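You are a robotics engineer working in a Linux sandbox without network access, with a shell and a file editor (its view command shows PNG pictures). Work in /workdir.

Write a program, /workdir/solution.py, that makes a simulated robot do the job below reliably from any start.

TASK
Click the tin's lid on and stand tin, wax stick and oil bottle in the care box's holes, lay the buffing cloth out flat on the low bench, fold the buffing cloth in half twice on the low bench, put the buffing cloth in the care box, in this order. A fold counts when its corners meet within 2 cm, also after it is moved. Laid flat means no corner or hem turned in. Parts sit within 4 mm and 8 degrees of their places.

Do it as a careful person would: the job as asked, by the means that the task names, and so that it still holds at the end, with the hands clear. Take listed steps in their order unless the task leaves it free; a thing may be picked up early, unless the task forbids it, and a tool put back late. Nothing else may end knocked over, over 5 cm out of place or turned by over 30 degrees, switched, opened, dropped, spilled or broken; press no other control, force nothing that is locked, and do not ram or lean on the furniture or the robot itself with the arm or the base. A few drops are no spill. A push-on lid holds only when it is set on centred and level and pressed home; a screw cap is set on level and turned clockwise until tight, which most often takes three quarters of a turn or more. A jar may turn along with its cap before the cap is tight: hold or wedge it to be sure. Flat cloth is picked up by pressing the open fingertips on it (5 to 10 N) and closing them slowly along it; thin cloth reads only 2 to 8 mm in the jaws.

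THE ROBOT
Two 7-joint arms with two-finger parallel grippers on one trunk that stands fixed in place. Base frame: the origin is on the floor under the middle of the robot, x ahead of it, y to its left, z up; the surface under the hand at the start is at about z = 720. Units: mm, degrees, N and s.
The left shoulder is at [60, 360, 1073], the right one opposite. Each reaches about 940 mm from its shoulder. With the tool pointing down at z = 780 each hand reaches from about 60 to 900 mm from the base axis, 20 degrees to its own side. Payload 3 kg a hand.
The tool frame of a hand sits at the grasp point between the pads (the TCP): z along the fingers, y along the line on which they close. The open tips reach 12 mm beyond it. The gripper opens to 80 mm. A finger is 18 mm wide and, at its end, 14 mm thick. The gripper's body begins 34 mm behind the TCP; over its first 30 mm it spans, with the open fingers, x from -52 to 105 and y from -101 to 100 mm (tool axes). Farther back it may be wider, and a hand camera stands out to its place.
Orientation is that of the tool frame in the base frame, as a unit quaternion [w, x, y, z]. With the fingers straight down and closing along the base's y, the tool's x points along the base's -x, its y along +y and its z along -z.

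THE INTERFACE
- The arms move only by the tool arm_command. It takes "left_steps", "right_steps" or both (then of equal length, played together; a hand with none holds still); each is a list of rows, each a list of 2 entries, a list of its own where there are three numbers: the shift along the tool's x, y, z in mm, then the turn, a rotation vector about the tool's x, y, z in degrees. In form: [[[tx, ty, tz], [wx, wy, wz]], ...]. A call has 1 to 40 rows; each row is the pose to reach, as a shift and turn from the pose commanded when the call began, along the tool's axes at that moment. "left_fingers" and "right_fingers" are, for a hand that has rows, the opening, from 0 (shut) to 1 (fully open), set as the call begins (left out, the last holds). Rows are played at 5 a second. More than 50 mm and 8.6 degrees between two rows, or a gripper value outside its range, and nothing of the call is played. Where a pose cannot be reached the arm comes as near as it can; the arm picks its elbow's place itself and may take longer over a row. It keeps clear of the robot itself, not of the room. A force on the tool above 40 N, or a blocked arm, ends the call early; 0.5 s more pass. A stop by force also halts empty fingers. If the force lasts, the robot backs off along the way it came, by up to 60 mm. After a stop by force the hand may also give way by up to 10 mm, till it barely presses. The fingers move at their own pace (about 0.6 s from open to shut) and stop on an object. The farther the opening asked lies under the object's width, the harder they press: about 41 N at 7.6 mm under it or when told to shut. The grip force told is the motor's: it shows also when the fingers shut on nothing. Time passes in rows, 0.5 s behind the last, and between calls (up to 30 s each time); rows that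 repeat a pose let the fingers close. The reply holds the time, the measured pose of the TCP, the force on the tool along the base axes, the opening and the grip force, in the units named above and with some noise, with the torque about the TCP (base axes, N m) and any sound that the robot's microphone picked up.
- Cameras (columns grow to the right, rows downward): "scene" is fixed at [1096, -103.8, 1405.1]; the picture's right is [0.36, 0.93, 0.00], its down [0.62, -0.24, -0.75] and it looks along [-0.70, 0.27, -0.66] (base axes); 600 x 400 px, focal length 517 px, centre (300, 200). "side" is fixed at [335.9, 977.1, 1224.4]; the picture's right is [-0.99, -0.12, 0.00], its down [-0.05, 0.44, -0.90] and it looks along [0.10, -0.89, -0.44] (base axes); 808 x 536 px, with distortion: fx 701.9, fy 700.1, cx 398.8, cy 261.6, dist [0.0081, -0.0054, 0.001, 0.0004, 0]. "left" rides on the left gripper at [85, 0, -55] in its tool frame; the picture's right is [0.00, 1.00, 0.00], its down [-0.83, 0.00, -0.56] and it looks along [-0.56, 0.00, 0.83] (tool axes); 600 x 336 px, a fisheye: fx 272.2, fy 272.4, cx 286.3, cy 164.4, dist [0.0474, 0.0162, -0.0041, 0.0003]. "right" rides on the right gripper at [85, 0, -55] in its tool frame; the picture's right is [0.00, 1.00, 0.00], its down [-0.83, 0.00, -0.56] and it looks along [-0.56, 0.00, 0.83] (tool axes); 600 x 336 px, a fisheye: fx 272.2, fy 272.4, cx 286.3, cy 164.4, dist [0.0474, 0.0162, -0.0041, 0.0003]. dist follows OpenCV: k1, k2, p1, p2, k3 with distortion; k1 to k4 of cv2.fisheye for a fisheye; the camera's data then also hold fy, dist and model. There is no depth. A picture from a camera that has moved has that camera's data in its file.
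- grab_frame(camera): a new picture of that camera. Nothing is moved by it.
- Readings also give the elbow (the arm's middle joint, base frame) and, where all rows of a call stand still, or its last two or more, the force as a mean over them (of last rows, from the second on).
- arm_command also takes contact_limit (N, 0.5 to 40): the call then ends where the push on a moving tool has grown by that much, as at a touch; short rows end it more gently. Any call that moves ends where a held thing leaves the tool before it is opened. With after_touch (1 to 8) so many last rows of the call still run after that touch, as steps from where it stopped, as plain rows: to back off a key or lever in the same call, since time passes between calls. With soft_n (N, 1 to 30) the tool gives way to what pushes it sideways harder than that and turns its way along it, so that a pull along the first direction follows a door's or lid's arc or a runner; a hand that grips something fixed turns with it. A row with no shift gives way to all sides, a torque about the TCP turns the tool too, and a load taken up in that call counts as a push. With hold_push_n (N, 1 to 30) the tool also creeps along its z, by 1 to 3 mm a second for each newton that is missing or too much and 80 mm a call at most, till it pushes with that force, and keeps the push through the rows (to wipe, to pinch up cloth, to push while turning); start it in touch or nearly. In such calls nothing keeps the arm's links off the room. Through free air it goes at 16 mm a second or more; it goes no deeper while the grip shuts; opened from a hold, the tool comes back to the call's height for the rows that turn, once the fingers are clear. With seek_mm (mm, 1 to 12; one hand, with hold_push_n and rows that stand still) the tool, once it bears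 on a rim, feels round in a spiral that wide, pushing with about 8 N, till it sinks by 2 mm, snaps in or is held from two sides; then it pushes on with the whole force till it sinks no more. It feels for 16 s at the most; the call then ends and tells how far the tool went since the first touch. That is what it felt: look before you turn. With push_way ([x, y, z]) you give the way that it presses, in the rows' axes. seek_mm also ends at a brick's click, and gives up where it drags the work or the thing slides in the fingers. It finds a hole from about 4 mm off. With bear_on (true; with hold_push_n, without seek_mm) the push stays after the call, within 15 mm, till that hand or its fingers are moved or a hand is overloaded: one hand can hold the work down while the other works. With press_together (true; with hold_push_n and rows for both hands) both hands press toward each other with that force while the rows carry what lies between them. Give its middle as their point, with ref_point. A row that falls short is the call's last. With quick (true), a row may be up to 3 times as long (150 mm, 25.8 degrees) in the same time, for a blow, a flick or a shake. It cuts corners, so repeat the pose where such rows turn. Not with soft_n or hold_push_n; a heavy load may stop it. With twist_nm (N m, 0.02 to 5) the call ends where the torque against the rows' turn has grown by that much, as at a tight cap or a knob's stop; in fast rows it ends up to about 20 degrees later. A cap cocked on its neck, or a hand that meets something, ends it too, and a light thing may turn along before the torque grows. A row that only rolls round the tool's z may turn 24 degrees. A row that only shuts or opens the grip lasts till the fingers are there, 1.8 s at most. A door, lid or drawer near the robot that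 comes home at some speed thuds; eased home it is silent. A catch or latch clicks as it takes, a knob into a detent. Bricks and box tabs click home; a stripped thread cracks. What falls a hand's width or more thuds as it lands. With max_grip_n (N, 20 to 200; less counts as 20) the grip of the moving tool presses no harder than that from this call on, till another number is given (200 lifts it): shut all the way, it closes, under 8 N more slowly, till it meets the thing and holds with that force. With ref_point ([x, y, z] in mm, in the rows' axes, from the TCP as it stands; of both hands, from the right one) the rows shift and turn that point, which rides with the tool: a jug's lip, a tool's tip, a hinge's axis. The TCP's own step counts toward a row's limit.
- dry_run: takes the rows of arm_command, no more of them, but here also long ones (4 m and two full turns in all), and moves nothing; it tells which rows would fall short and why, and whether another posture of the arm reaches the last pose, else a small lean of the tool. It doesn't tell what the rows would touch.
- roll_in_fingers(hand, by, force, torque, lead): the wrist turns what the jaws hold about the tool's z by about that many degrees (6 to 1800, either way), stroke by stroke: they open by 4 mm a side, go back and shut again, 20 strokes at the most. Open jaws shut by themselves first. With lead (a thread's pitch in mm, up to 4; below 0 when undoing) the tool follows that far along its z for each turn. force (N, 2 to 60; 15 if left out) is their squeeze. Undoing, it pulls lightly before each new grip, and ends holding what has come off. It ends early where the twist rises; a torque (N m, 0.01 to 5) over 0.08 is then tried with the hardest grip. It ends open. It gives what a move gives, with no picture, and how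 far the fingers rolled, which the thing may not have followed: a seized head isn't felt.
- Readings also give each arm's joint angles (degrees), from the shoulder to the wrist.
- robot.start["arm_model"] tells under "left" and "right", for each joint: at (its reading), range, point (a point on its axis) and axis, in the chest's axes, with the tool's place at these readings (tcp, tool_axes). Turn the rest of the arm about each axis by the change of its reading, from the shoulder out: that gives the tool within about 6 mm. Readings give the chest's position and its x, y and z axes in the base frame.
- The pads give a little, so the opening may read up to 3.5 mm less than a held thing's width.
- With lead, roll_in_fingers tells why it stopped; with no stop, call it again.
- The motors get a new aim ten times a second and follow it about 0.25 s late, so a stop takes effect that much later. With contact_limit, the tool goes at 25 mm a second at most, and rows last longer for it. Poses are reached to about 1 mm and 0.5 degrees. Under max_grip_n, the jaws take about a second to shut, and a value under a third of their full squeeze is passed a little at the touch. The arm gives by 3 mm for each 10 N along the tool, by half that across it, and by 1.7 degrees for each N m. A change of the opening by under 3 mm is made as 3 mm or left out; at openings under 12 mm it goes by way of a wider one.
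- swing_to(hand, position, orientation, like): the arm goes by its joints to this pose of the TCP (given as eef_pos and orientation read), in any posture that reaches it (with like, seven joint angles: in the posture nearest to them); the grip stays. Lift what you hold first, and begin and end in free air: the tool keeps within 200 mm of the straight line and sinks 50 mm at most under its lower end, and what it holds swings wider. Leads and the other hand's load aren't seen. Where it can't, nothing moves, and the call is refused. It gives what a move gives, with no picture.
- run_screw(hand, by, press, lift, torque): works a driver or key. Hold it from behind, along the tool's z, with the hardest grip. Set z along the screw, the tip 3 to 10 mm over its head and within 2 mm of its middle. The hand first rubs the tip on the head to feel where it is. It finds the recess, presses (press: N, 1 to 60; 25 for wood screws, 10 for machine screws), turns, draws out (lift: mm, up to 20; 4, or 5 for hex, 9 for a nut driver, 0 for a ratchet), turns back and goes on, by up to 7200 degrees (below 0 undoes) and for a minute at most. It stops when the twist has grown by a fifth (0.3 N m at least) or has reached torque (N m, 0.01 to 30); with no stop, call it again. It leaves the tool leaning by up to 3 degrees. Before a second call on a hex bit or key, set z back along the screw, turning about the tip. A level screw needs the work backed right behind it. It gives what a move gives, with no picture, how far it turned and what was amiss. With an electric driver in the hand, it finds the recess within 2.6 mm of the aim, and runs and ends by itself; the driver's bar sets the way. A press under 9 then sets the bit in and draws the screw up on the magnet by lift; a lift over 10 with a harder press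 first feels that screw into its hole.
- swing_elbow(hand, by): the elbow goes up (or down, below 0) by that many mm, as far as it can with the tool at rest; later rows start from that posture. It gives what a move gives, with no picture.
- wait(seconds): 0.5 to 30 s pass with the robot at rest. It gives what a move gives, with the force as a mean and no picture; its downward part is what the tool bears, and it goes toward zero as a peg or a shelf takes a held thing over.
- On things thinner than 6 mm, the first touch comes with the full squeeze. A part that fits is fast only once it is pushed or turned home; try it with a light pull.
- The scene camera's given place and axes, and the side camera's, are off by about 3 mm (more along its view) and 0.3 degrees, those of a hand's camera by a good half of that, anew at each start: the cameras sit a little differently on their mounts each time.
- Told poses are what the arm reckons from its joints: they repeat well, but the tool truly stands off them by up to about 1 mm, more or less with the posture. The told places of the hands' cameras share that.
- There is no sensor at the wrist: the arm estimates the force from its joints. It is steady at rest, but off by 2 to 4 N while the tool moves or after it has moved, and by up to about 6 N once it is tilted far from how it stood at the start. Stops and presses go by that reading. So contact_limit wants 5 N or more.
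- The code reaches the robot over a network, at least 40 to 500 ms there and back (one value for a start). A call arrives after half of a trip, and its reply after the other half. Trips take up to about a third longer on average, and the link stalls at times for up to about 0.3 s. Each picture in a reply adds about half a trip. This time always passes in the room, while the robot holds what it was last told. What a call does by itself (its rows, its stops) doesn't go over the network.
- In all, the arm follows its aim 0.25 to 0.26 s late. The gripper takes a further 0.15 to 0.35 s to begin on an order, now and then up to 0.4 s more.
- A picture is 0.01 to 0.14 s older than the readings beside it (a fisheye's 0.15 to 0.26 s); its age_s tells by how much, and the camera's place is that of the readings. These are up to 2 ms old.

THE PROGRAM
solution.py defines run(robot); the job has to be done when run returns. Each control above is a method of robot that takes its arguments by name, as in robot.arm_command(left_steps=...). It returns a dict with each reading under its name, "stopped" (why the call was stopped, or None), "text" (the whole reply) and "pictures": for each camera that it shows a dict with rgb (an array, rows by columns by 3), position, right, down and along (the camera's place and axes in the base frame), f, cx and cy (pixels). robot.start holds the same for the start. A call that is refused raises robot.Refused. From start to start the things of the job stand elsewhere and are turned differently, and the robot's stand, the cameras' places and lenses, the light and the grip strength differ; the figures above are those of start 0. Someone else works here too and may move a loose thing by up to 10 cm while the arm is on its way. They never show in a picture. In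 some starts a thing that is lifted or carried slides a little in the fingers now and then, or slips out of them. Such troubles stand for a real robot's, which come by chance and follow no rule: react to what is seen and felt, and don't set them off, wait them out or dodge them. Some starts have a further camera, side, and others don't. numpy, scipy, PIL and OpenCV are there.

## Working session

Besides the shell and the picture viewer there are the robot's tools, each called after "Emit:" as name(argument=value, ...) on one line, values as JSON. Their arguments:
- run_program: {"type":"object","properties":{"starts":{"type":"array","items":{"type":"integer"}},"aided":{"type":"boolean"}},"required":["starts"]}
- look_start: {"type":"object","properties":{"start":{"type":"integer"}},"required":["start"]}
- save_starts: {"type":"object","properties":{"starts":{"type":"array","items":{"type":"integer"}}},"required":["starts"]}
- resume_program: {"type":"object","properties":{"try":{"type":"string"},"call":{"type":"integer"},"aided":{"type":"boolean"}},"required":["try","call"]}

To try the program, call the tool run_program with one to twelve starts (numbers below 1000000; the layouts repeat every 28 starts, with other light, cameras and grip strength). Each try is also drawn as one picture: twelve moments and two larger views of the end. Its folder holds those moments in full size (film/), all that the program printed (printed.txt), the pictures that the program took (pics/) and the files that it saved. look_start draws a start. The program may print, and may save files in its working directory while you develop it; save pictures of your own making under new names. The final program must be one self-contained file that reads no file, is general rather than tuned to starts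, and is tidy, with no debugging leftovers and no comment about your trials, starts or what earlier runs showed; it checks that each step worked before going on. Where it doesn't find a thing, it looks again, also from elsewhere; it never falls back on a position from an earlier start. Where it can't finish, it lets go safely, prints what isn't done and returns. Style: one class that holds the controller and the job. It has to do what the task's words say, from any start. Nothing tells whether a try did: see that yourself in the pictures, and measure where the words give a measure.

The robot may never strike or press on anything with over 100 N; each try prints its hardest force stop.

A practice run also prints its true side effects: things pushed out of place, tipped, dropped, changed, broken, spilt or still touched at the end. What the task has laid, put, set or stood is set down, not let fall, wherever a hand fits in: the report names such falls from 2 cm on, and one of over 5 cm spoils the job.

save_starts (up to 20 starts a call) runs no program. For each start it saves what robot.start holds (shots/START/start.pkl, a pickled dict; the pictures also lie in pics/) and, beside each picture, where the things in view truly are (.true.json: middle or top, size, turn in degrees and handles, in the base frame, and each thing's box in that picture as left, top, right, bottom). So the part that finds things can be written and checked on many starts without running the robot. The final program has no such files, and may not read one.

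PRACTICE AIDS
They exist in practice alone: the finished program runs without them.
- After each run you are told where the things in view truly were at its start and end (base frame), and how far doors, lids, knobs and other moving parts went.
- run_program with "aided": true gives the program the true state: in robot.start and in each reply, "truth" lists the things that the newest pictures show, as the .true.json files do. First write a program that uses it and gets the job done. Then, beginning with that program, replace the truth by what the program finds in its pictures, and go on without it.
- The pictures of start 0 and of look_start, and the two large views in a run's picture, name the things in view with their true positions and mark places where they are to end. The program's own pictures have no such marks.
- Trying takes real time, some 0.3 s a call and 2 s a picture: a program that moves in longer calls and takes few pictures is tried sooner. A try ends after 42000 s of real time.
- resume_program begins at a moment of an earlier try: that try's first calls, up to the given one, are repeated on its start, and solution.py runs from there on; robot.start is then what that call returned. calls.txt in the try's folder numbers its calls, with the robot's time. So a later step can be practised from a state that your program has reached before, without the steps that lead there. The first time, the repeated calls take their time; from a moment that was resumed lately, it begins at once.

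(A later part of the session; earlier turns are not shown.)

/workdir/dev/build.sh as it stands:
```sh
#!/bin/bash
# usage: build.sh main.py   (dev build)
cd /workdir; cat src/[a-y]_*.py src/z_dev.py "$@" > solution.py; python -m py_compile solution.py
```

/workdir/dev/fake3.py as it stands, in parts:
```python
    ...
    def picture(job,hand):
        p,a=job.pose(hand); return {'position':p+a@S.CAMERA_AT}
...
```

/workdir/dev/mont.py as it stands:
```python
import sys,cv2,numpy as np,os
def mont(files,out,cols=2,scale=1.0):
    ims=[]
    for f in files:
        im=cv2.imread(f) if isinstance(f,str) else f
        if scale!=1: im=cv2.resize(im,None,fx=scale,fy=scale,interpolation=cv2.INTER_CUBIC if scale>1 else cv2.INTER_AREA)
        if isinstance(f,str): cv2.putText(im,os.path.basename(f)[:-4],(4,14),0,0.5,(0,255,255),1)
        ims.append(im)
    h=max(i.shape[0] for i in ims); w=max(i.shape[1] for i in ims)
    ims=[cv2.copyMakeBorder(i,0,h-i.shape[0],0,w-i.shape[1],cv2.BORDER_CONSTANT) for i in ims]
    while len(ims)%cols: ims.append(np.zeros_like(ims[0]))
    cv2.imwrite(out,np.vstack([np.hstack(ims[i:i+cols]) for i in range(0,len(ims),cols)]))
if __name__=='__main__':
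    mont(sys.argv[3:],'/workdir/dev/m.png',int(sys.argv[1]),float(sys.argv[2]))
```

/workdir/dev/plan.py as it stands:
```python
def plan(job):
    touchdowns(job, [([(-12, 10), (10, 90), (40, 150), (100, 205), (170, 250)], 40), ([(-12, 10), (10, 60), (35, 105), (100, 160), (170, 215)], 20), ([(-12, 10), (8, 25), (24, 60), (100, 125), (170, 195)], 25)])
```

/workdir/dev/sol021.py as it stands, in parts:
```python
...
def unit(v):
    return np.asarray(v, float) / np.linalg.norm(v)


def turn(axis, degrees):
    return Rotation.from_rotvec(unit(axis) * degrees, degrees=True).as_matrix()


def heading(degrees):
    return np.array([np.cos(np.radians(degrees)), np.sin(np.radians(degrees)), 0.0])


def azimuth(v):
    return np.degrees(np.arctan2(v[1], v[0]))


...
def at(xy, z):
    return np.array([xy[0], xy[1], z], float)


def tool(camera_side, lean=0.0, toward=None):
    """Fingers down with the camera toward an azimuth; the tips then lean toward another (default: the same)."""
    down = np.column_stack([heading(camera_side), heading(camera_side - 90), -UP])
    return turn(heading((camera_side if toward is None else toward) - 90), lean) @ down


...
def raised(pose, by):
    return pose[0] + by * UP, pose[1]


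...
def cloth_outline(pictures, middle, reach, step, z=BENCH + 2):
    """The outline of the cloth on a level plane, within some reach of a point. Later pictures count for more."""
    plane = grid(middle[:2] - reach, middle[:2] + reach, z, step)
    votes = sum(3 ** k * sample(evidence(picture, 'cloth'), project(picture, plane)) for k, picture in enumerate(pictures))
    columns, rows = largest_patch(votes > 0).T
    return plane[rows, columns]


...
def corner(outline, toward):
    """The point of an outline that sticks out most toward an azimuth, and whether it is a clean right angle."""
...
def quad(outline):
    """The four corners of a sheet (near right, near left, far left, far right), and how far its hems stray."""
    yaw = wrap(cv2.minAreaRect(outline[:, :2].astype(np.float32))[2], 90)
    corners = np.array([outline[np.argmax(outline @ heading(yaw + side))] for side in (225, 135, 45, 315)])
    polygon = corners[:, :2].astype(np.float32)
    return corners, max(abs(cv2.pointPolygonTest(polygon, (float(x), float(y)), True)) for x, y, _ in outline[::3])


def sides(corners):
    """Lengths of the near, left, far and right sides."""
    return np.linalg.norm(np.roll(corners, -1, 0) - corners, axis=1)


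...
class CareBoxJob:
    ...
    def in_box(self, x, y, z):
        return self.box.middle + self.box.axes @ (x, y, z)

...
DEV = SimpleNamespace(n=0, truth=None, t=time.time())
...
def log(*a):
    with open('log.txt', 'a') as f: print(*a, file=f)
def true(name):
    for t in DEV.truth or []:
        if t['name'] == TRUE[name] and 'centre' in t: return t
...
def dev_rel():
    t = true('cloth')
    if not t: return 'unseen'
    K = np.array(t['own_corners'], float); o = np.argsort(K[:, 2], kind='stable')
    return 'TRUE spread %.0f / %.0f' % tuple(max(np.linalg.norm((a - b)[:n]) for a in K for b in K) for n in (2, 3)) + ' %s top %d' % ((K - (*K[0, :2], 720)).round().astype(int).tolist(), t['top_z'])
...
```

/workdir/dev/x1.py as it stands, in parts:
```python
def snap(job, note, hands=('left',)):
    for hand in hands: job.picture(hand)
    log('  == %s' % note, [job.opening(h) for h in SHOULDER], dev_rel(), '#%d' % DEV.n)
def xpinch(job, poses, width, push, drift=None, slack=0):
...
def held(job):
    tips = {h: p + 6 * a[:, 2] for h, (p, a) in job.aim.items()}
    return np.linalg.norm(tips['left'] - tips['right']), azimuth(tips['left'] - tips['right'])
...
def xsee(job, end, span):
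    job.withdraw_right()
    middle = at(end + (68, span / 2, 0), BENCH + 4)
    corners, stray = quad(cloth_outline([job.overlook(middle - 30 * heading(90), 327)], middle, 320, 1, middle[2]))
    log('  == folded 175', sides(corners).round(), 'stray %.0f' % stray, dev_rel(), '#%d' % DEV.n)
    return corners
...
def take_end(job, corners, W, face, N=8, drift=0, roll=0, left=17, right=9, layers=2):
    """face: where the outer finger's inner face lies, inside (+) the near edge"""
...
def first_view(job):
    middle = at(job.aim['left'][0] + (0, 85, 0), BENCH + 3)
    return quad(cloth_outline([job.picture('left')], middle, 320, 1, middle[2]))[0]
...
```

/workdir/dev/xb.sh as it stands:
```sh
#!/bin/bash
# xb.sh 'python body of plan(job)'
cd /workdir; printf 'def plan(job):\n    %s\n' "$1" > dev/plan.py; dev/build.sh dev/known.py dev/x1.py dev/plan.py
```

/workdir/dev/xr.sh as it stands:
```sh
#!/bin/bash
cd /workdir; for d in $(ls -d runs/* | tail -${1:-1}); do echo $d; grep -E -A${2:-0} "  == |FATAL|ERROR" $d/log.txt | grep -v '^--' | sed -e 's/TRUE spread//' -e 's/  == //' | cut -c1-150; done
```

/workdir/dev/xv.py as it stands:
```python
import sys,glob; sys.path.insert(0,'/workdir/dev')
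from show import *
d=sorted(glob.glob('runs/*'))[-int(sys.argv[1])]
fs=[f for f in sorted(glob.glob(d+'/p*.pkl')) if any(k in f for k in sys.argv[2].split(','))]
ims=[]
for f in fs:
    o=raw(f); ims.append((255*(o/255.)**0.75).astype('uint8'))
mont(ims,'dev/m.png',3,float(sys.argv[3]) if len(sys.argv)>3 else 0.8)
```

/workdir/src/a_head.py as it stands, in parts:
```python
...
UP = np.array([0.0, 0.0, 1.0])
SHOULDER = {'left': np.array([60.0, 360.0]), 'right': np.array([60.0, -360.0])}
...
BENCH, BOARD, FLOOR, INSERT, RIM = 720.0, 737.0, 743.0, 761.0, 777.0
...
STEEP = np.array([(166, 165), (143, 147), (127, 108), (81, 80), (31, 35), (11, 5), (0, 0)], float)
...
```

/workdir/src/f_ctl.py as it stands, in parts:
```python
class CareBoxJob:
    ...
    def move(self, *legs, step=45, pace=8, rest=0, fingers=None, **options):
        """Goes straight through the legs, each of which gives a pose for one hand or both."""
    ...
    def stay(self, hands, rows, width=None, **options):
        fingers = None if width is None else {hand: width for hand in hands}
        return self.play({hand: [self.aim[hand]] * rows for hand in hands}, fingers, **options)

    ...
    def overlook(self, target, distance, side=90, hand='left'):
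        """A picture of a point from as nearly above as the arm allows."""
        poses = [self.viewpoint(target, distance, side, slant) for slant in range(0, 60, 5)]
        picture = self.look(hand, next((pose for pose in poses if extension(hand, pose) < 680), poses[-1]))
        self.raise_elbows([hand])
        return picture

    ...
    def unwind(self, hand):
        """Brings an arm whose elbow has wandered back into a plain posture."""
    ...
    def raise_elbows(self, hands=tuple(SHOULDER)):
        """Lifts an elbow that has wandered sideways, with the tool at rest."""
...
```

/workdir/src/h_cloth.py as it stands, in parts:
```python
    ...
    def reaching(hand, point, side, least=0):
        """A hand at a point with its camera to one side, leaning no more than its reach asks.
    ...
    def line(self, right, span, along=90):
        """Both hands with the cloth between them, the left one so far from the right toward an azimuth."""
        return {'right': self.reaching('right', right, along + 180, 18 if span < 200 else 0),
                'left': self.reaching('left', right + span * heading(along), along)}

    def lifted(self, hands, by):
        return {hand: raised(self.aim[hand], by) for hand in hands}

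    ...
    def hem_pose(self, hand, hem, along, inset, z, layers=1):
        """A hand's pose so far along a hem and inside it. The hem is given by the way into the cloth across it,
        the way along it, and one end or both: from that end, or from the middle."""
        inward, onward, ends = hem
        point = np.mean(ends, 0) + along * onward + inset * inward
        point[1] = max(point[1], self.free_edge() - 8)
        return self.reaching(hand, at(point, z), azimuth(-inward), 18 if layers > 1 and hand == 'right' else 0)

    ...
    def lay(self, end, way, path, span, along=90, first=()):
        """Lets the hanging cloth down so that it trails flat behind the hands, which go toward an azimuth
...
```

```bash
cd /workdir; dev/xr.sh; python dev/xv.py 1 snap,where 0.7
```

```text
runs/027_start213
take_end 48 6 8 0 0 17 9
grip [4.0, 3.2]  310 / 310 [[0, 0, 10], [1, -9, 8], [310, -2, 1], [310, 9, 3]] top 754 #10
path [(-12, 10), (10, 90), (40, 150), (100, 205), (170, 250)] 40
hang [ 350.  273. 1068.] [[-12, 19, 326], [-10, 10, 324], [22, 6, 23], [27, 27, 29]] #13
touch [500. 273. 988.] [[-12, 19, 246], [-10, 10, 244], [-109, 9, 3], [-89, 25, 1]] #16
laid [600. 273. 858.] [[-11, 18, 117], [-10, 9, 115], [-207, 8, 3], [-189, 25, 1]] #18
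path [(-12, 10), (10, 60), (35, 105), (100, 160), (170, 215)] 20
hang [ 350.  273. 1068.] [[-12, 20, 326], [-10, 11, 324], [46, 9, 25], [47, 25, 30]] #21
touch [455. 273. 993.] [[-12, 20, 251], [-10, 11, 249], [-95, 13, 2], [-65, 27, 1]] #24
laid [565. 273. 858.] [[-11, 19, 117], [-10, 9, 115], [-202, 10, 2], [-175, 27, 1]] #26
path [(-12, 10), (8, 25), (24, 60), (100, 125), (170, 195)] 25
hang [ 350.  273. 1068.] [[-12, 20, 326], [-10, 11, 324], [44, 12, 25], [43, 23, 30]] #29
touch [ 410.  273. 1004.] [[-12, 20, 262], [-10, 10, 260], [-55, 18, 1], [-22, 24, 1]] #32
laid [545. 273. 858.] [[-12, 19, 117], [-10, 9, 114], [-192, 10, 1], [-157, 24, 1]] #34
```

View /workdir/dev/m.png

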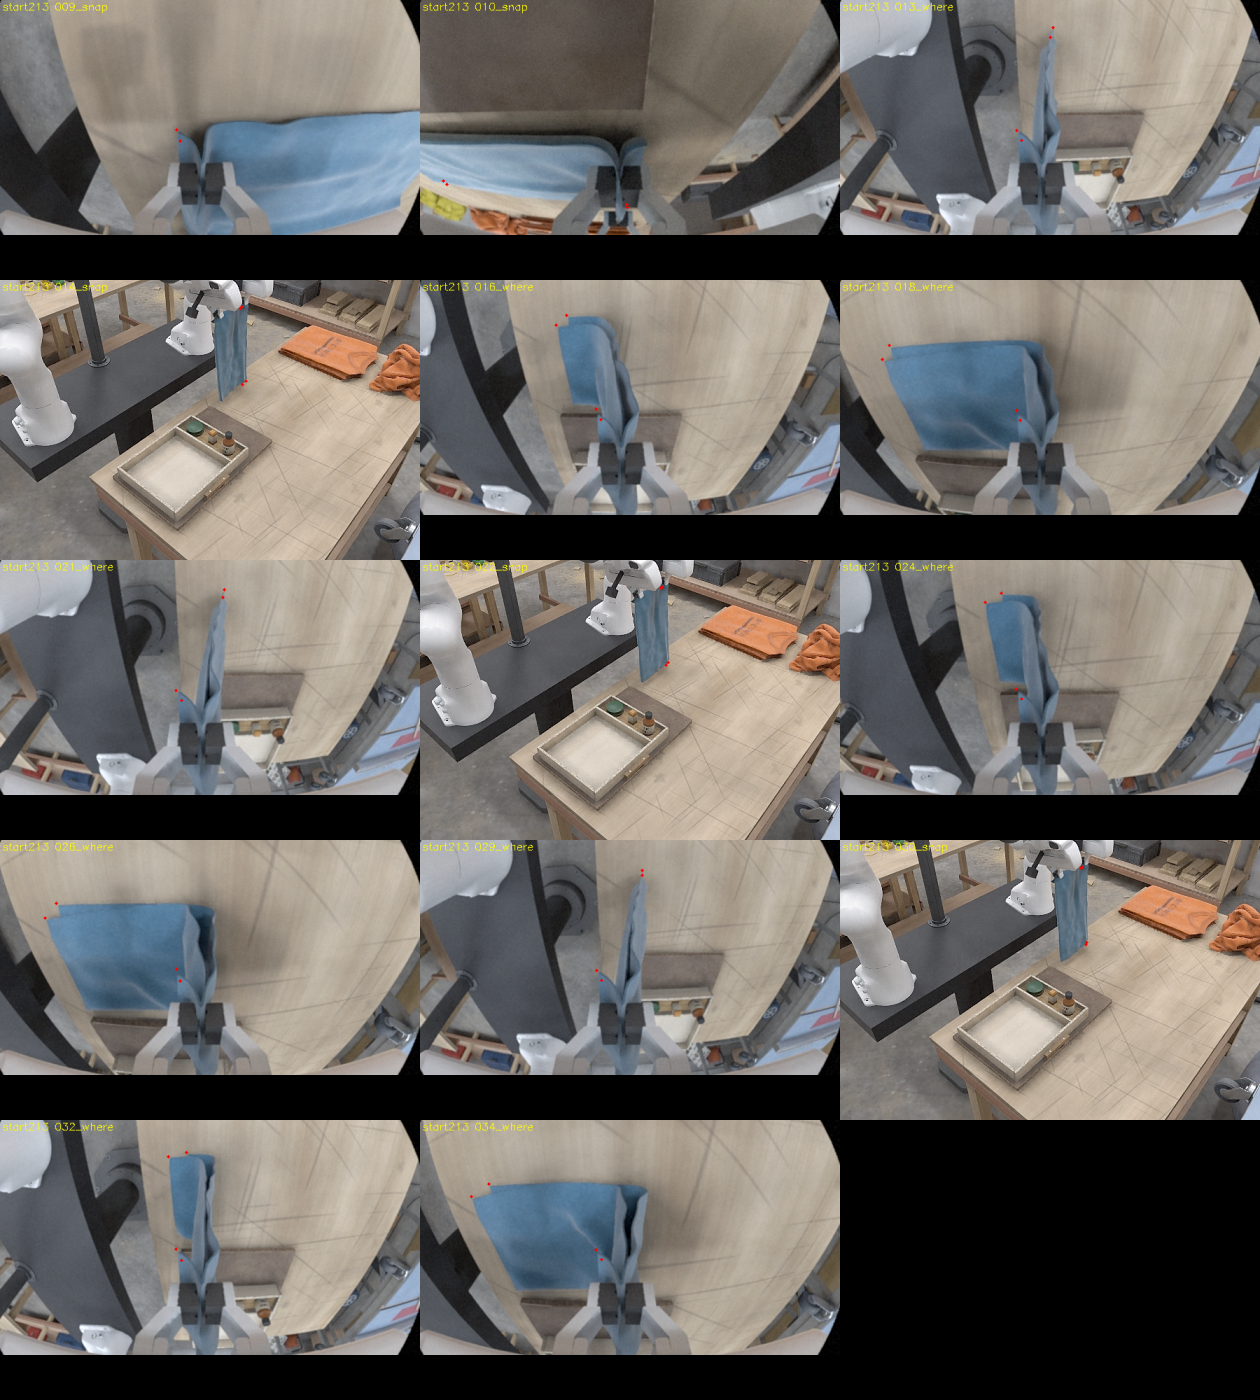

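```bash
cd /workdir && cat >> dev/x1.py <<'E'
def dfold(job, W=48, face=6, N=8, drift=0, roll=0, left=17, right=9, short=50, z=24, drag=0, opening=70, sweep=0):
    log('  == dfold', W, face, 'short', short, 'z', z, 'drag', drag, 'opening', opening, 'sweep', sweep)
    corners = first_view(job)
    offs = take_end(job, corners, W, face, N, drift, roll, left, right)
    span, along = held(job); x0, y = job.aim['right'][0][:2]
    upper = 175 - W - face + 12
    if drag:
        job.move(job.line(at((x0, y), BENCH + 60), span), job.line(at((x0 + 150 - drag - 100, y), BENCH + upper + 10), span), step=20)
    job.move(job.line(at((x0 + 130 - drag, y), BENCH + upper + 5), span), step=20, rest=1)
    log('  == lifted', dev_rel())
    ends = {}
    for h, toward, k in (('right', 315, 3), ('left', 45, 2)):
        ends[h] = corner(cloth_outline([job.picture(h)], corners[k] - (drag + 15, 0, 0), 90, 1), toward).point
    log('  == ends', ends['right'].round(), ends['left'].round(), np.array(true('cloth')['own_corners']).astype(int).tolist())
    def leg(above, before): return {h: job.reaching(h, at(ends[h] + (-short - before, offs[h], 0), BENCH + z + above), 90 if h == 'left' else 270, 18 * (h == 'right')) for h in SHOULDER}
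    job.move(leg(upper - 40, 80), leg(35, 25), leg(0, 0), step=20, rest=1)
    snap(job, 'over', SHOULDER)
    end = job.aim['right'][0] + (short - 150, 0, 0)
    job.stay(SHOULDER, 3, opening); snap(job, 'opened')
    if sweep: job.move({h: (p + (sweep, 0, 4), a) for h, (p, a) in job.aim.items()}, step=10)
    job.move(job.lifted(SHOULDER, 70), step=20)
    snap(job, 'released', SHOULDER)
    return xsee(job, end, span)
E
dev/xb.sh 'dfold(job)'
```

```text
(no output)
```

Emit:
resume_program(try="022_start213", call=201, aided=true)

```text
start 213: the program ran to its end; ended at 365 s after 24 calls; force stops 0; side effects: none; picture: runs/028_start213/film.png
truly, at the start (base frame, mm): polish tin middle [407.0, 68.0, 754.0], turned -90.0 degrees; wax stick middle [545.0, 38.0, 768.0], turned -82.0 degrees; oil bottle middle [600.0, 38.0, 783.0], turned -90.0 degrees; polish lid middle [488.0, 38.0, 743.0], turned -90.0 degrees; buffing cloth middle [485.0, 270.0, 738.0], its own corners [[451.0, 365.0, 721.0], [489.0, 250.0, 721.0], [615.0, 134.0, 721.0], [400.0, 308.0, 721.0]], 27% lying open; low bench top [633.0, 240.0, 720.0], turned -90.0 degrees; care box top [500.0, -219.0, 743.0], turned -90.0 degrees; care box middle [500.0, -180.0, 757.0], turned -90.0 degrees; care kit board middle [500.0, -130.0, 735.0], turned -90.0 degrees; folded orange t-shirt middle [520.0, 711.0, 749.0], turned -89.0 degrees; folded orange t-shirt middle [526.0, 703.0, 729.0], turned -91.0 degrees
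truly, at the end (base frame, mm): polish tin middle [434.0, -64.0, 760.0], turned 159.0 degrees; wax stick middle [510.0, -64.0, 774.0], turned -90.0 degrees; oil bottle middle [572.0, -64.0, 789.0], turned -90.0 degrees; polish lid middle [434.0, -64.0, 775.0], turned -106.0 degrees; buffing cloth middle [603.0, 209.0, 725.0], its own corners [[654.0, 293.0, 733.0], [643.0, 282.0, 731.0], [688.0, 282.0, 721.0], [691.0, 292.0, 724.0]], 24% lying open; low bench top [633.0, 240.0, 720.0], turned -90.0 degrees; care box top [500.0, -220.0, 743.0], turned -90.0 degrees; care box middle [500.0, -181.0, 757.0], turned -90.0 degrees; care kit board middle [500.0, -130.0, 735.0], turned -90.0 degrees
truly, parts that move: first castor wheel turns from 0 (shut) to 360 (open) degrees: -0 at the start, -0 to -0 on the way, -0 at the end
```

```bash
cd /workdir; dev/xr.sh; python dev/xv.py 1 snap,overlook,dfold 0.7
```

```text
runs/028_start213
dfold 48 6 short 50 z 24 drag 0 opening 70 sweep 0
take_end 48 6 8 0 0 17 9
grip [4.0, 2.5]  318 / 318 [[0, 0, 10], [5, -8, 4], [316, -7, 1], [318, 3, 3]] top 754 #10
lifted  193 / 223 [[0, 0, 115], [6, -8, 108], [191, -5, 1], [193, 5, 3]] top 859
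ends [700. 131. 722.] [684. 295. 722.] [[491, 293, 835], [497, 285, 828], [682, 288, 721], [684, 298, 723]]
over [4.0, 2.9]  71 / 71 [[0, 0, 8], [-1, -6, 7], [67, -10, 1], [70, -1, 3]] top 749 #16
opened [69.8, 69.5]  60 / 61 [[0, 0, 20], [-6, -14, 17], [50, -12, 1], [53, -3, 4]] top 750 #18
released [69.8, 69.5]  49 / 50 [[0, 0, 13], [-11, -11, 11], [34, -11, 1], [37, -1, 4]] top 754 #21
folded 175 [181. 159. 174. 162.] stray 8  49 / 50 [[0, 0, 13], [-11, -11, 11], [34, -11, 1], [37, -1, 4]] top 754 #24
```

View /workdir/dev/m.png

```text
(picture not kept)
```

```bash
cd /workdir && dev/xb.sh 'dfold(job, W=34, face=-4, drift=1, roll=4, right=18, left=19, short=28, z=26, opening=56, sweep=50)'
```

```text
(no output)
```

Emit:
resume_program(try="022_start213", call=201, aided=true)

```text
start 213: the program ran to its end; ended at 361 s after 23 calls; force stops 0; side effects: care cloth is still touched; picture: runs/029_start213/film.png
truly, at the start (base frame, mm): polish tin middle [407.0, 68.0, 754.0], turned -90.0 degrees; wax stick middle [545.0, 38.0, 768.0], turned -82.0 degrees; oil bottle middle [600.0, 38.0, 783.0], turned -90.0 degrees; polish lid middle [488.0, 38.0, 743.0], turned -90.0 degrees; buffing cloth middle [485.0, 270.0, 738.0], its own corners [[451.0, 365.0, 721.0], [489.0, 250.0, 721.0], [615.0, 134.0, 721.0], [400.0, 308.0, 721.0]], 27% lying open; low bench top [633.0, 240.0, 720.0], turned -90.0 degrees; care box top [500.0, -219.0, 743.0], turned -90.0 degrees; care box middle [500.0, -180.0, 757.0], turned -90.0 degrees; care kit board middle [500.0, -130.0, 735.0], turned -90.0 degrees; folded orange t-shirt middle [520.0, 711.0, 749.0], turned -89.0 degrees; folded orange t-shirt middle [526.0, 703.0, 729.0],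 turned -91.0 degrees
truly, at the end (base frame, mm): polish tin middle [434.0, -64.0, 760.0], turned 159.0 degrees; wax stick middle [510.0, -64.0, 774.0], turned -90.0 degrees; oil bottle middle [572.0, -64.0, 789.0], turned -90.0 degrees; polish lid middle [434.0, -64.0, 775.0], turned -106.0 degrees; buffing cloth middle [633.0, 206.0, 726.0], its own corners [[715.0, 302.0, 736.0], [710.0, 290.0, 733.0], [686.0, 292.0, 721.0], [687.0, 302.0, 724.0]], 26% lying open; low bench top [633.0, 240.0, 720.0], turned -90.0 degrees; care box top [500.0, -220.0, 743.0], turned -90.0 degrees; care kit board middle [500.0, -130.0, 735.0], turned -90.0 degrees; first castor wheel middle [1050.0, 10.0, 732.0], turned to -0.0 degrees (shut 0.0, open 360.0); care box middle [500.0, -181.0, 757.0], turned -90.0 degrees; first castor fork middle [1086.0, 10.0, 767.0], turned to 0.0 degrees (shut 0.0, open 360.0)
truly, parts that move: first castor wheel turns from 0 (shut) to 360 (open) degrees: -0 at the start, -0 to -0 on the way, -0 at the end; first castor fork turns from 0 (shut) to 360 (open) degrees: 0 at the start, 0 to 0 on the way, 0 at the end
```

```bash
cd /workdir; dev/xr.sh; python dev/xv.py 1 snap,overlook,dfold 0.7
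```

```text
runs/029_start213
dfold 34 -4 short 28 z 26 drag 0 opening 56 sweep 50
take_end 34 -4 8 1 4 19 18
grip [6.5, 2.9]  319 / 320 [[0, 0, 21], [1, -10, 14], [316, -5, 1], [319, 5, 3]] top 752 #14
lifted  182 / 238 [[0, 0, 154], [1, -10, 147], [182, -2, 1], [182, 8, 3]] top 884
ends [718. 134. 722.] [686. 297. 722.] [[504, 292, 874], [505, 282, 867], [686, 291, 721], [686, 301, 723]]
over [6.5, 2.5]  34 / 37 [[0, 0, 19], [1, -11, 12], [32, -6, 1], [31, 4, 5]] top 749 #20
opened [56.2, 55.8]  21 / 36 [[0, 0, 33], [-1, -13, 31], [13, -8, 1], [14, 2, 2]] top 754 #22
FATAL items()}, step=10)
```

View /workdir/dev/m.png

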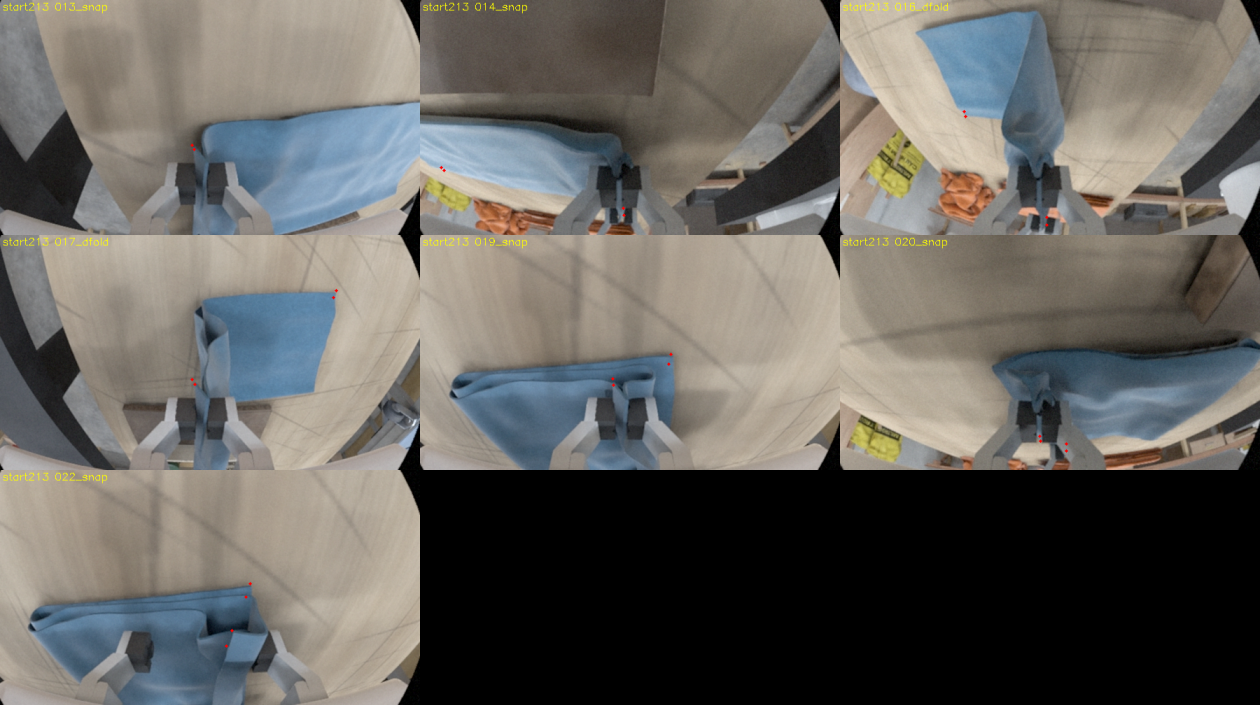

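```bash
cd /workdir && tail -4 runs/029*/log.txt | cut -c1-200; cat >> dev/x1.py <<'E'
def efold(job, W=34, face=-4, N=8, roll=4, left=19, right=18, short=30, z=26, far=540, opening=44, sweep=36, drift=1):
    log('  == efold', W, face, 'short', short, 'z', z, 'far', far, 'opening', opening, 'sweep', sweep)
    corners = first_view(job)
    offs = take_end(job, corners, W, face, N, drift, roll, left, right)
    span, along = held(job); x0, y = job.aim['right'][0][:2]
    far = min(far, x0 + 315)
    high = np.interp(far - x0, (150, 191, 240, 266, 298, 320), (240, 200, 145, 110, 60, 20))
    job.move(job.line(at((x0, y), BENCH + 12 + high), span), job.line(at((far - 180, y), BENCH + 12 + 125), span), step=20, rest=1)
    log('  == lifted', dev_rel())
    end = corner(cloth_outline([job.picture('left')], at((far, corners[2][1]), BENCH + 2), 110, 1), 45).point
    other = corner(cloth_outline([job.picture('right')], at((far, corners[3][1]), BENCH + 8), 110, 1, BENCH + 8), 315).point
    log('  == ends', other.round(), end.round(), np.array(true('cloth')['own_corners']).astype(int).tolist())
    def leg(above, before): return job.line(at(end + (-short - before, offs['left'] - span, 0), BENCH + z + above), span)
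    job.move(leg(75, 100), leg(22, 50), leg(3, 25), leg(0, 0), step=18, rest=1)
    snap(job, 'over', SHOULDER)
    place = job.aim['right'][0] + (short - 150, 0, 0)
    job.stay(SHOULDER, 3, opening); snap(job, 'opened')
    if sweep: job.move({h: (p + (sweep, 0, 4), a) for h, (p, a) in job.aim.items()}, step=10)
    job.move(job.lifted(SHOULDER, 70), step=20)
    snap(job, 'released', SHOULDER)
    return xsee(job, place, span)
def obox(job, corners, W=44, face=-4, N=8, roll=6, left=20, right=18, z=24, opening=44, how='lift', xe=62):
    log('  == obox', W, face, N, roll, left, right, z, opening, how)
    job.move({'left': job.reaching('left', at(corners[2], 950), 90), 'right': (at((430, job.bench[1] - 20), 1020), tool(260))})
    across = unit(corners[1] - corners[0] + corners[2] - corners[3]); back = -np.cross(across, UP)
    hems = {'right': (across, back, [corners[3]]), 'left': (-across, back, [corners[2]])}
    job.move({h: raised(job.hem_pose(h, hem, 25, 20, BENCH, 4), 108) for h, hem in hems.items()}, rest=2, fingers=dict.fromkeys(hems, 60))
    job.raise_elbows()
    for h, (inward, onward, ends) in hems.items():
        ends[0] = corner(cloth_outline([job.picture(h)], ends[0], 75, 1, BENCH + 6), azimuth(-onward - inward)).point
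    log('  == ends', hems['right'][2][0].round(), hems['left'][2][0].round(), np.array(true('cloth')['own_corners']).astype(int).tolist())
    poses = {h: job.hem_pose(h, hem, W / 2 + face, {'left': left, 'right': right}[h], BENCH + 20, 4) for h, hem in hems.items()}
    poses = {h: (p, turn(np.cross(back, UP), roll) @ a) for h, (p, a) in poses.items()}
    xpinch(job, poses, W, N, back)
    snap(job, 'grip', SHOULDER)
    span, along = held(job)
    end, yaw = job.in_box(xe, -42 - span / 2, FLOOR + z), azimuth(job.box.axes[:, 0])
    first = [job.line(at(job.aim['right'][0] + (x, 0, 0), zz), span, along) for x, zz in ((-40, 830), (-80, 1025))]
    first.append(job.line(at(end - STEEP[0, 1] * heading(yaw), 1025), span, yaw + 90))
    job.lay(end, yaw, STEEP * (140 / 150, 0.9), span, yaw + 90, first)
    snap(job, 'laid', SHOULDER)
    job.stay(SHOULDER, 3, opening); snap(job, 'opened')
    job.move(job.lifted(SHOULDER, 70), step=20)
    snap(job, 'released', SHOULDER)
    job.move(job.lifted(SHOULDER, 70)); job.move({'left': (at((500, job.bench[1] + 450), 1050), tool(110))}); job.unwind('right')
    middle = job.in_box(0, -39, FLOOR + 4)
    corners, stray = quad(cloth_outline([job.overlook(middle - 30 * heading(270), 327, 270, 'right')], middle, 320, 1, middle[2]))
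    log('  == boxed', sides(corners).round(), 'stray %.0f' % stray, dev_rel(), '#%d' % DEV.n)
E
dev/xb.sh 'obox(job, efold(job))'
```

```text
  File "solution.py", line 556, in play
    raise RuntimeError(stopped or 'an arm fell short')
RuntimeError: an arm fell short
```

Emit:
resume_program(try="022_start213", call=201, aided=true)

```text
start 213: the program ran to its end; ended at 381 s after 38 calls; force stops 1, the hardest at 40 N; side effects: care cloth is still touched; picture: runs/030_start213/film.png
truly, at the start (base frame, mm): polish tin middle [407.0, 68.0, 754.0], turned -90.0 degrees; wax stick middle [545.0, 38.0, 768.0], turned -82.0 degrees; oil bottle middle [600.0, 38.0, 783.0], turned -90.0 degrees; polish lid middle [488.0, 38.0, 743.0], turned -90.0 degrees; buffing cloth middle [485.0, 270.0, 738.0], its own corners [[451.0, 365.0, 721.0], [489.0, 250.0, 721.0], [615.0, 134.0, 721.0], [400.0, 308.0, 721.0]], 27% lying open; low bench top [633.0, 240.0, 720.0], turned -90.0 degrees; care box top [500.0, -219.0, 743.0], turned -90.0 degrees; care box middle [500.0, -180.0, 757.0], turned -90.0 degrees; care kit board middle [500.0, -130.0, 735.0], turned -90.0 degrees; folded orange t-shirt middle [520.0, 711.0, 749.0], turned -89.0 degrees; folded orange t-shirt middle [526.0, 703.0, 729.0], turned -91.0 degrees
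truly, at the end (base frame, mm): polish tin middle [434.0, -64.0, 760.0], turned 159.0 degrees; wax stick middle [510.0, -64.0, 774.0], turned -90.0 degrees; oil bottle middle [572.0, -64.0, 789.0], turned -90.0 degrees; polish lid middle [434.0, -64.0, 775.0], turned -106.0 degrees; buffing cloth middle [479.0, 198.0, 724.0], its own corners [[546.0, 278.0, 729.0], [543.0, 273.0, 729.0], [559.0, 281.0, 721.0], [555.0, 288.0, 730.0]], 26% lying open; low bench top [633.0, 240.0, 720.0], turned -90.0 degrees; care box top [500.0, -220.0, 743.0], turned -90.0 degrees; care kit board middle [500.0, -130.0, 735.0], turned -90.0 degrees; care box middle [500.0, -181.0, 757.0], turned -90.0 degrees; folded orange t-shirt middle [526.0, 703.0, 729.0], turned -91.0 degrees; folded orange t-shirt middle [520.0, 711.0, 749.0], turned -89.0 degrees
```

```bash
cd /workdir; dev/xr.sh; python dev/xv.py 1 snap,overlook,efold 0.6
```

```text
runs/030_start213
efold 34 -4 short 30 z 26 far 540 opening 44 sweep 36
take_end 34 -4 8 1 4 19 18
grip [6.1, 4.3]  316 / 317 [[0, 0, 23], [1, -10, 16], [314, -5, 1], [316, 4, 3]] top 753 #14
lifted  194 / 232 [[0, 0, 129], [0, -9, 122], [193, -10, 1], [194, -1, 3]] top 858
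ends [567. 117. 728.] [549. 283. 722.] [[356, 288, 849], [356, 279, 842], [549, 278, 721], [550, 287, 723]]
over [6.1, 2.9]  59 / 60 [[0, 0, 16], [0, -9, 11], [55, -2, 1], [57, 7, 3]] top 748 #20
opened [44.3, 43.9]  44 / 48 [[0, 0, 21], [-1, -15, 20], [35, -1, 1], [37, 8, 3]] top 755 #22
released [44.3, 43.9]  45 / 48 [[0, 0, 16], [-18, -12, 21], [20, -1, 1], [22, 8, 3]] top 748 #26
folded 175 [178. 182. 172. 190.] stray 4  45 / 48 [[0, 0, 16], [-18, -12, 21], [20, -1, 1], [22, 8, 3]] top 748 #29
obox 44 -4 8 6 20 18 24 44 lift
ends [586. 120. 726.] [572. 286. 726.] [[551, 280, 736], [533, 268, 741], [571, 279, 721], [573, 288, 723]]
FATAL ^^^^^^^^^^^^^^^^^^^^^^^^^^
```

View /workdir/dev/m.png

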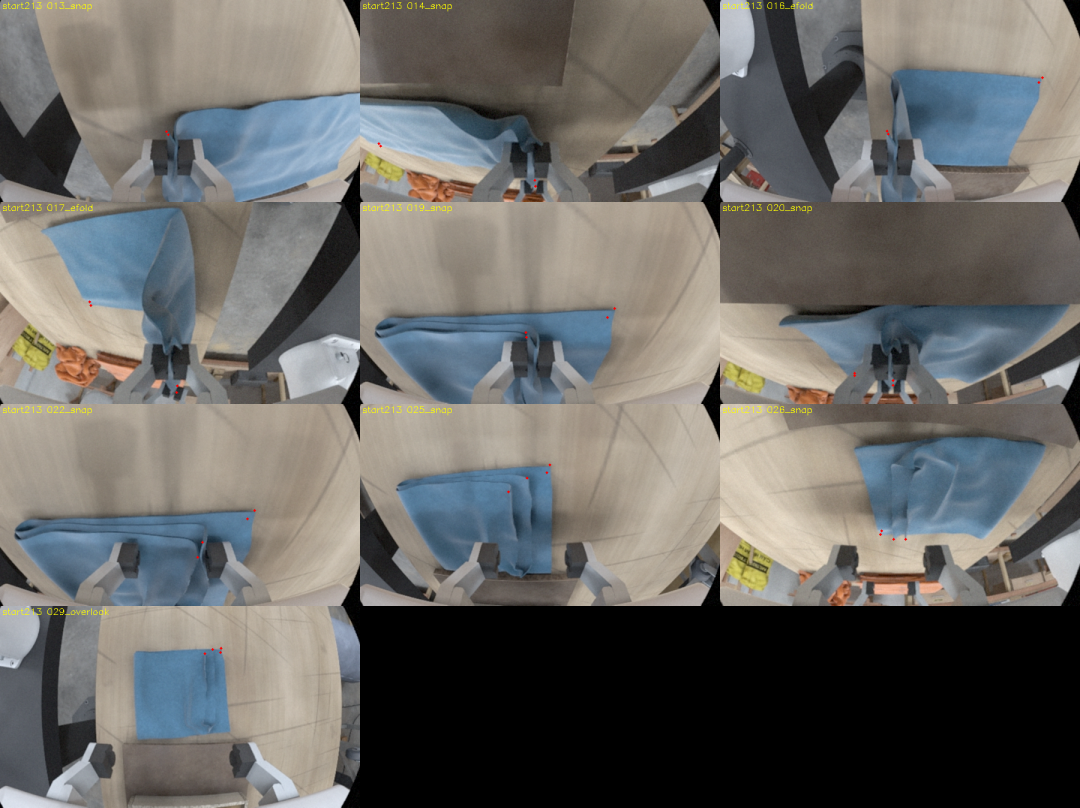

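```bash
cd /workdir && grep -v -E "picture|cloth \[" runs/030*/log.txt | cut -c1-210 | tail -22; python dev/show.py raw 2 1.0 runs/030*/p019_snap.pkl runs/030*/p022_snap.pkl runs/030*/p025_snap.pkl runs/030*/p026_snap.pkl runs/030*/p013_snap.pkl runs/030*/p014_snap.pkl
```

```text
  #31 l t=373.0 rt=272 n=12  at [548. 263. 826.] err [ 0.2  0.1 -1.5] 0.5 F [-0. -1.  2.] op 60.1 J [-7, 19, 16, 137, -12, 25, -66]  
    corner [586. 120.] angle 90 [1. 2.]
    corner [572. 286.] angle 91 [1.5 2.8]
  == ends [586. 120. 726.] [572. 286. 726.] [[551, 280, 736], [533, 268, 741], [571, 279, 721], [573, 288, 723]]
  #34 r t=374.7 rt=282 n=4  at [566. 138. 743.] err [-0.2  1.2  1.1] 0.5 F [ 0.  0. -0.] op 43.9 J [32, 55, 12, 89, 14, 32, -67]  
  #34 l t=374.7 rt=282 n=4  at [555. 264. 741.] err [-1.  -0.4 -1.3] 0.3 F [-2.  0.  2.] op 43.9 J [-5, 34, 13, 129, -15, 25, -65]  
  #35 r t=376.4 rt=298 n=6 hold_p at [566. 139. 738.] err [-0.9  2.3 -4.4] 0.8 F [-2. -5.  6.] op 43.2 J [32, 55, 12, 89, 14, 32, -67]  
  #35 l t=376.4 rt=298 n=6 hold_p at [555. 264. 736.] err [-0.7 -0.3 -6.2] 0.3 F [-3.  0.  9.] op 43.6 J [-4, 34, 13, 129, -15, 24, -65]  
  #36 r t=377.9 rt=311 n=2 hold_p at [566. 138. 738.] err [2.4 1.7 0.3] 0.5 F [ 4. -1.  5.] op 35.6 J [31, 56, 13, 89, 15, 32, -68]  
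  #36 l t=377.9 rt=311 n=2 hold_p at [552. 264. 736.] err [ 0.4  0.  -0.1] 0.4 F [ 2. -2.  6.] op 35.3 J [-5, 34, 13, 129, -15, 24, -65]  
  #37 r t=379.4 rt=325 n=2 hold_p at [560. 136. 737.] err [ 0.   0.5 -0.7] 0.4 F [5. 1. 4.] op 28.8 J [31, 55, 13, 90, 15, 31, -68]  
  #37 l t=379.4 rt=325 n=2 hold_p at [548. 264. 736.] err [-0.6 -0.3 -0.2] 0.3 F [ 0. -1.  4.] op 30.2 J [-4, 34, 13, 130, -15, 23, -64]  
  #38 r t=380.7 rt=337 n=2 hold_p at [557. 136. 737.] err [ 0.4  0.2 -0.1] 0.2 F [1. 1. 0.] op 20.9 J [32, 54, 13, 91, 15, 30, -67] stopped in row 2 (right hand): the held thing left the tool; the commanded pos
  #38 l t=380.7 rt=337 n=2 hold_p at [547. 264. 736.] err [ 1.9 -0.2  0.3] 0.4 F [ 1. -1.  4.] op 21.6 J [-5, 34, 13, 130, -15, 24, -65] stopped in row 2 (right hand): the held thing left the tool; the commande
FATAL ^^^^^^^^^^^^^^^^^^^^^^^^^^
  File "solution.py", line 567, in move
    return self.play({hand: path[1:] + path[-1:] * rest for hand, path in paths.items()}, fingers, **options)
           ~~~~~~~~~^^^^^^^^^^^^^^^^^^^^^^^^^^^^^^^^^^^^^^^^^^^^^^^^^^^^^^^^^^^^^^^^^^^^^^^^^^^^^^^^^^^^^^^^^
  File "solution.py", line 556, in play
    raise RuntimeError(stopped or 'an arm fell short')
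RuntimeError: stopped in row 2 (right hand): the held thing left the tool; the commanded pose is now the measured one
```

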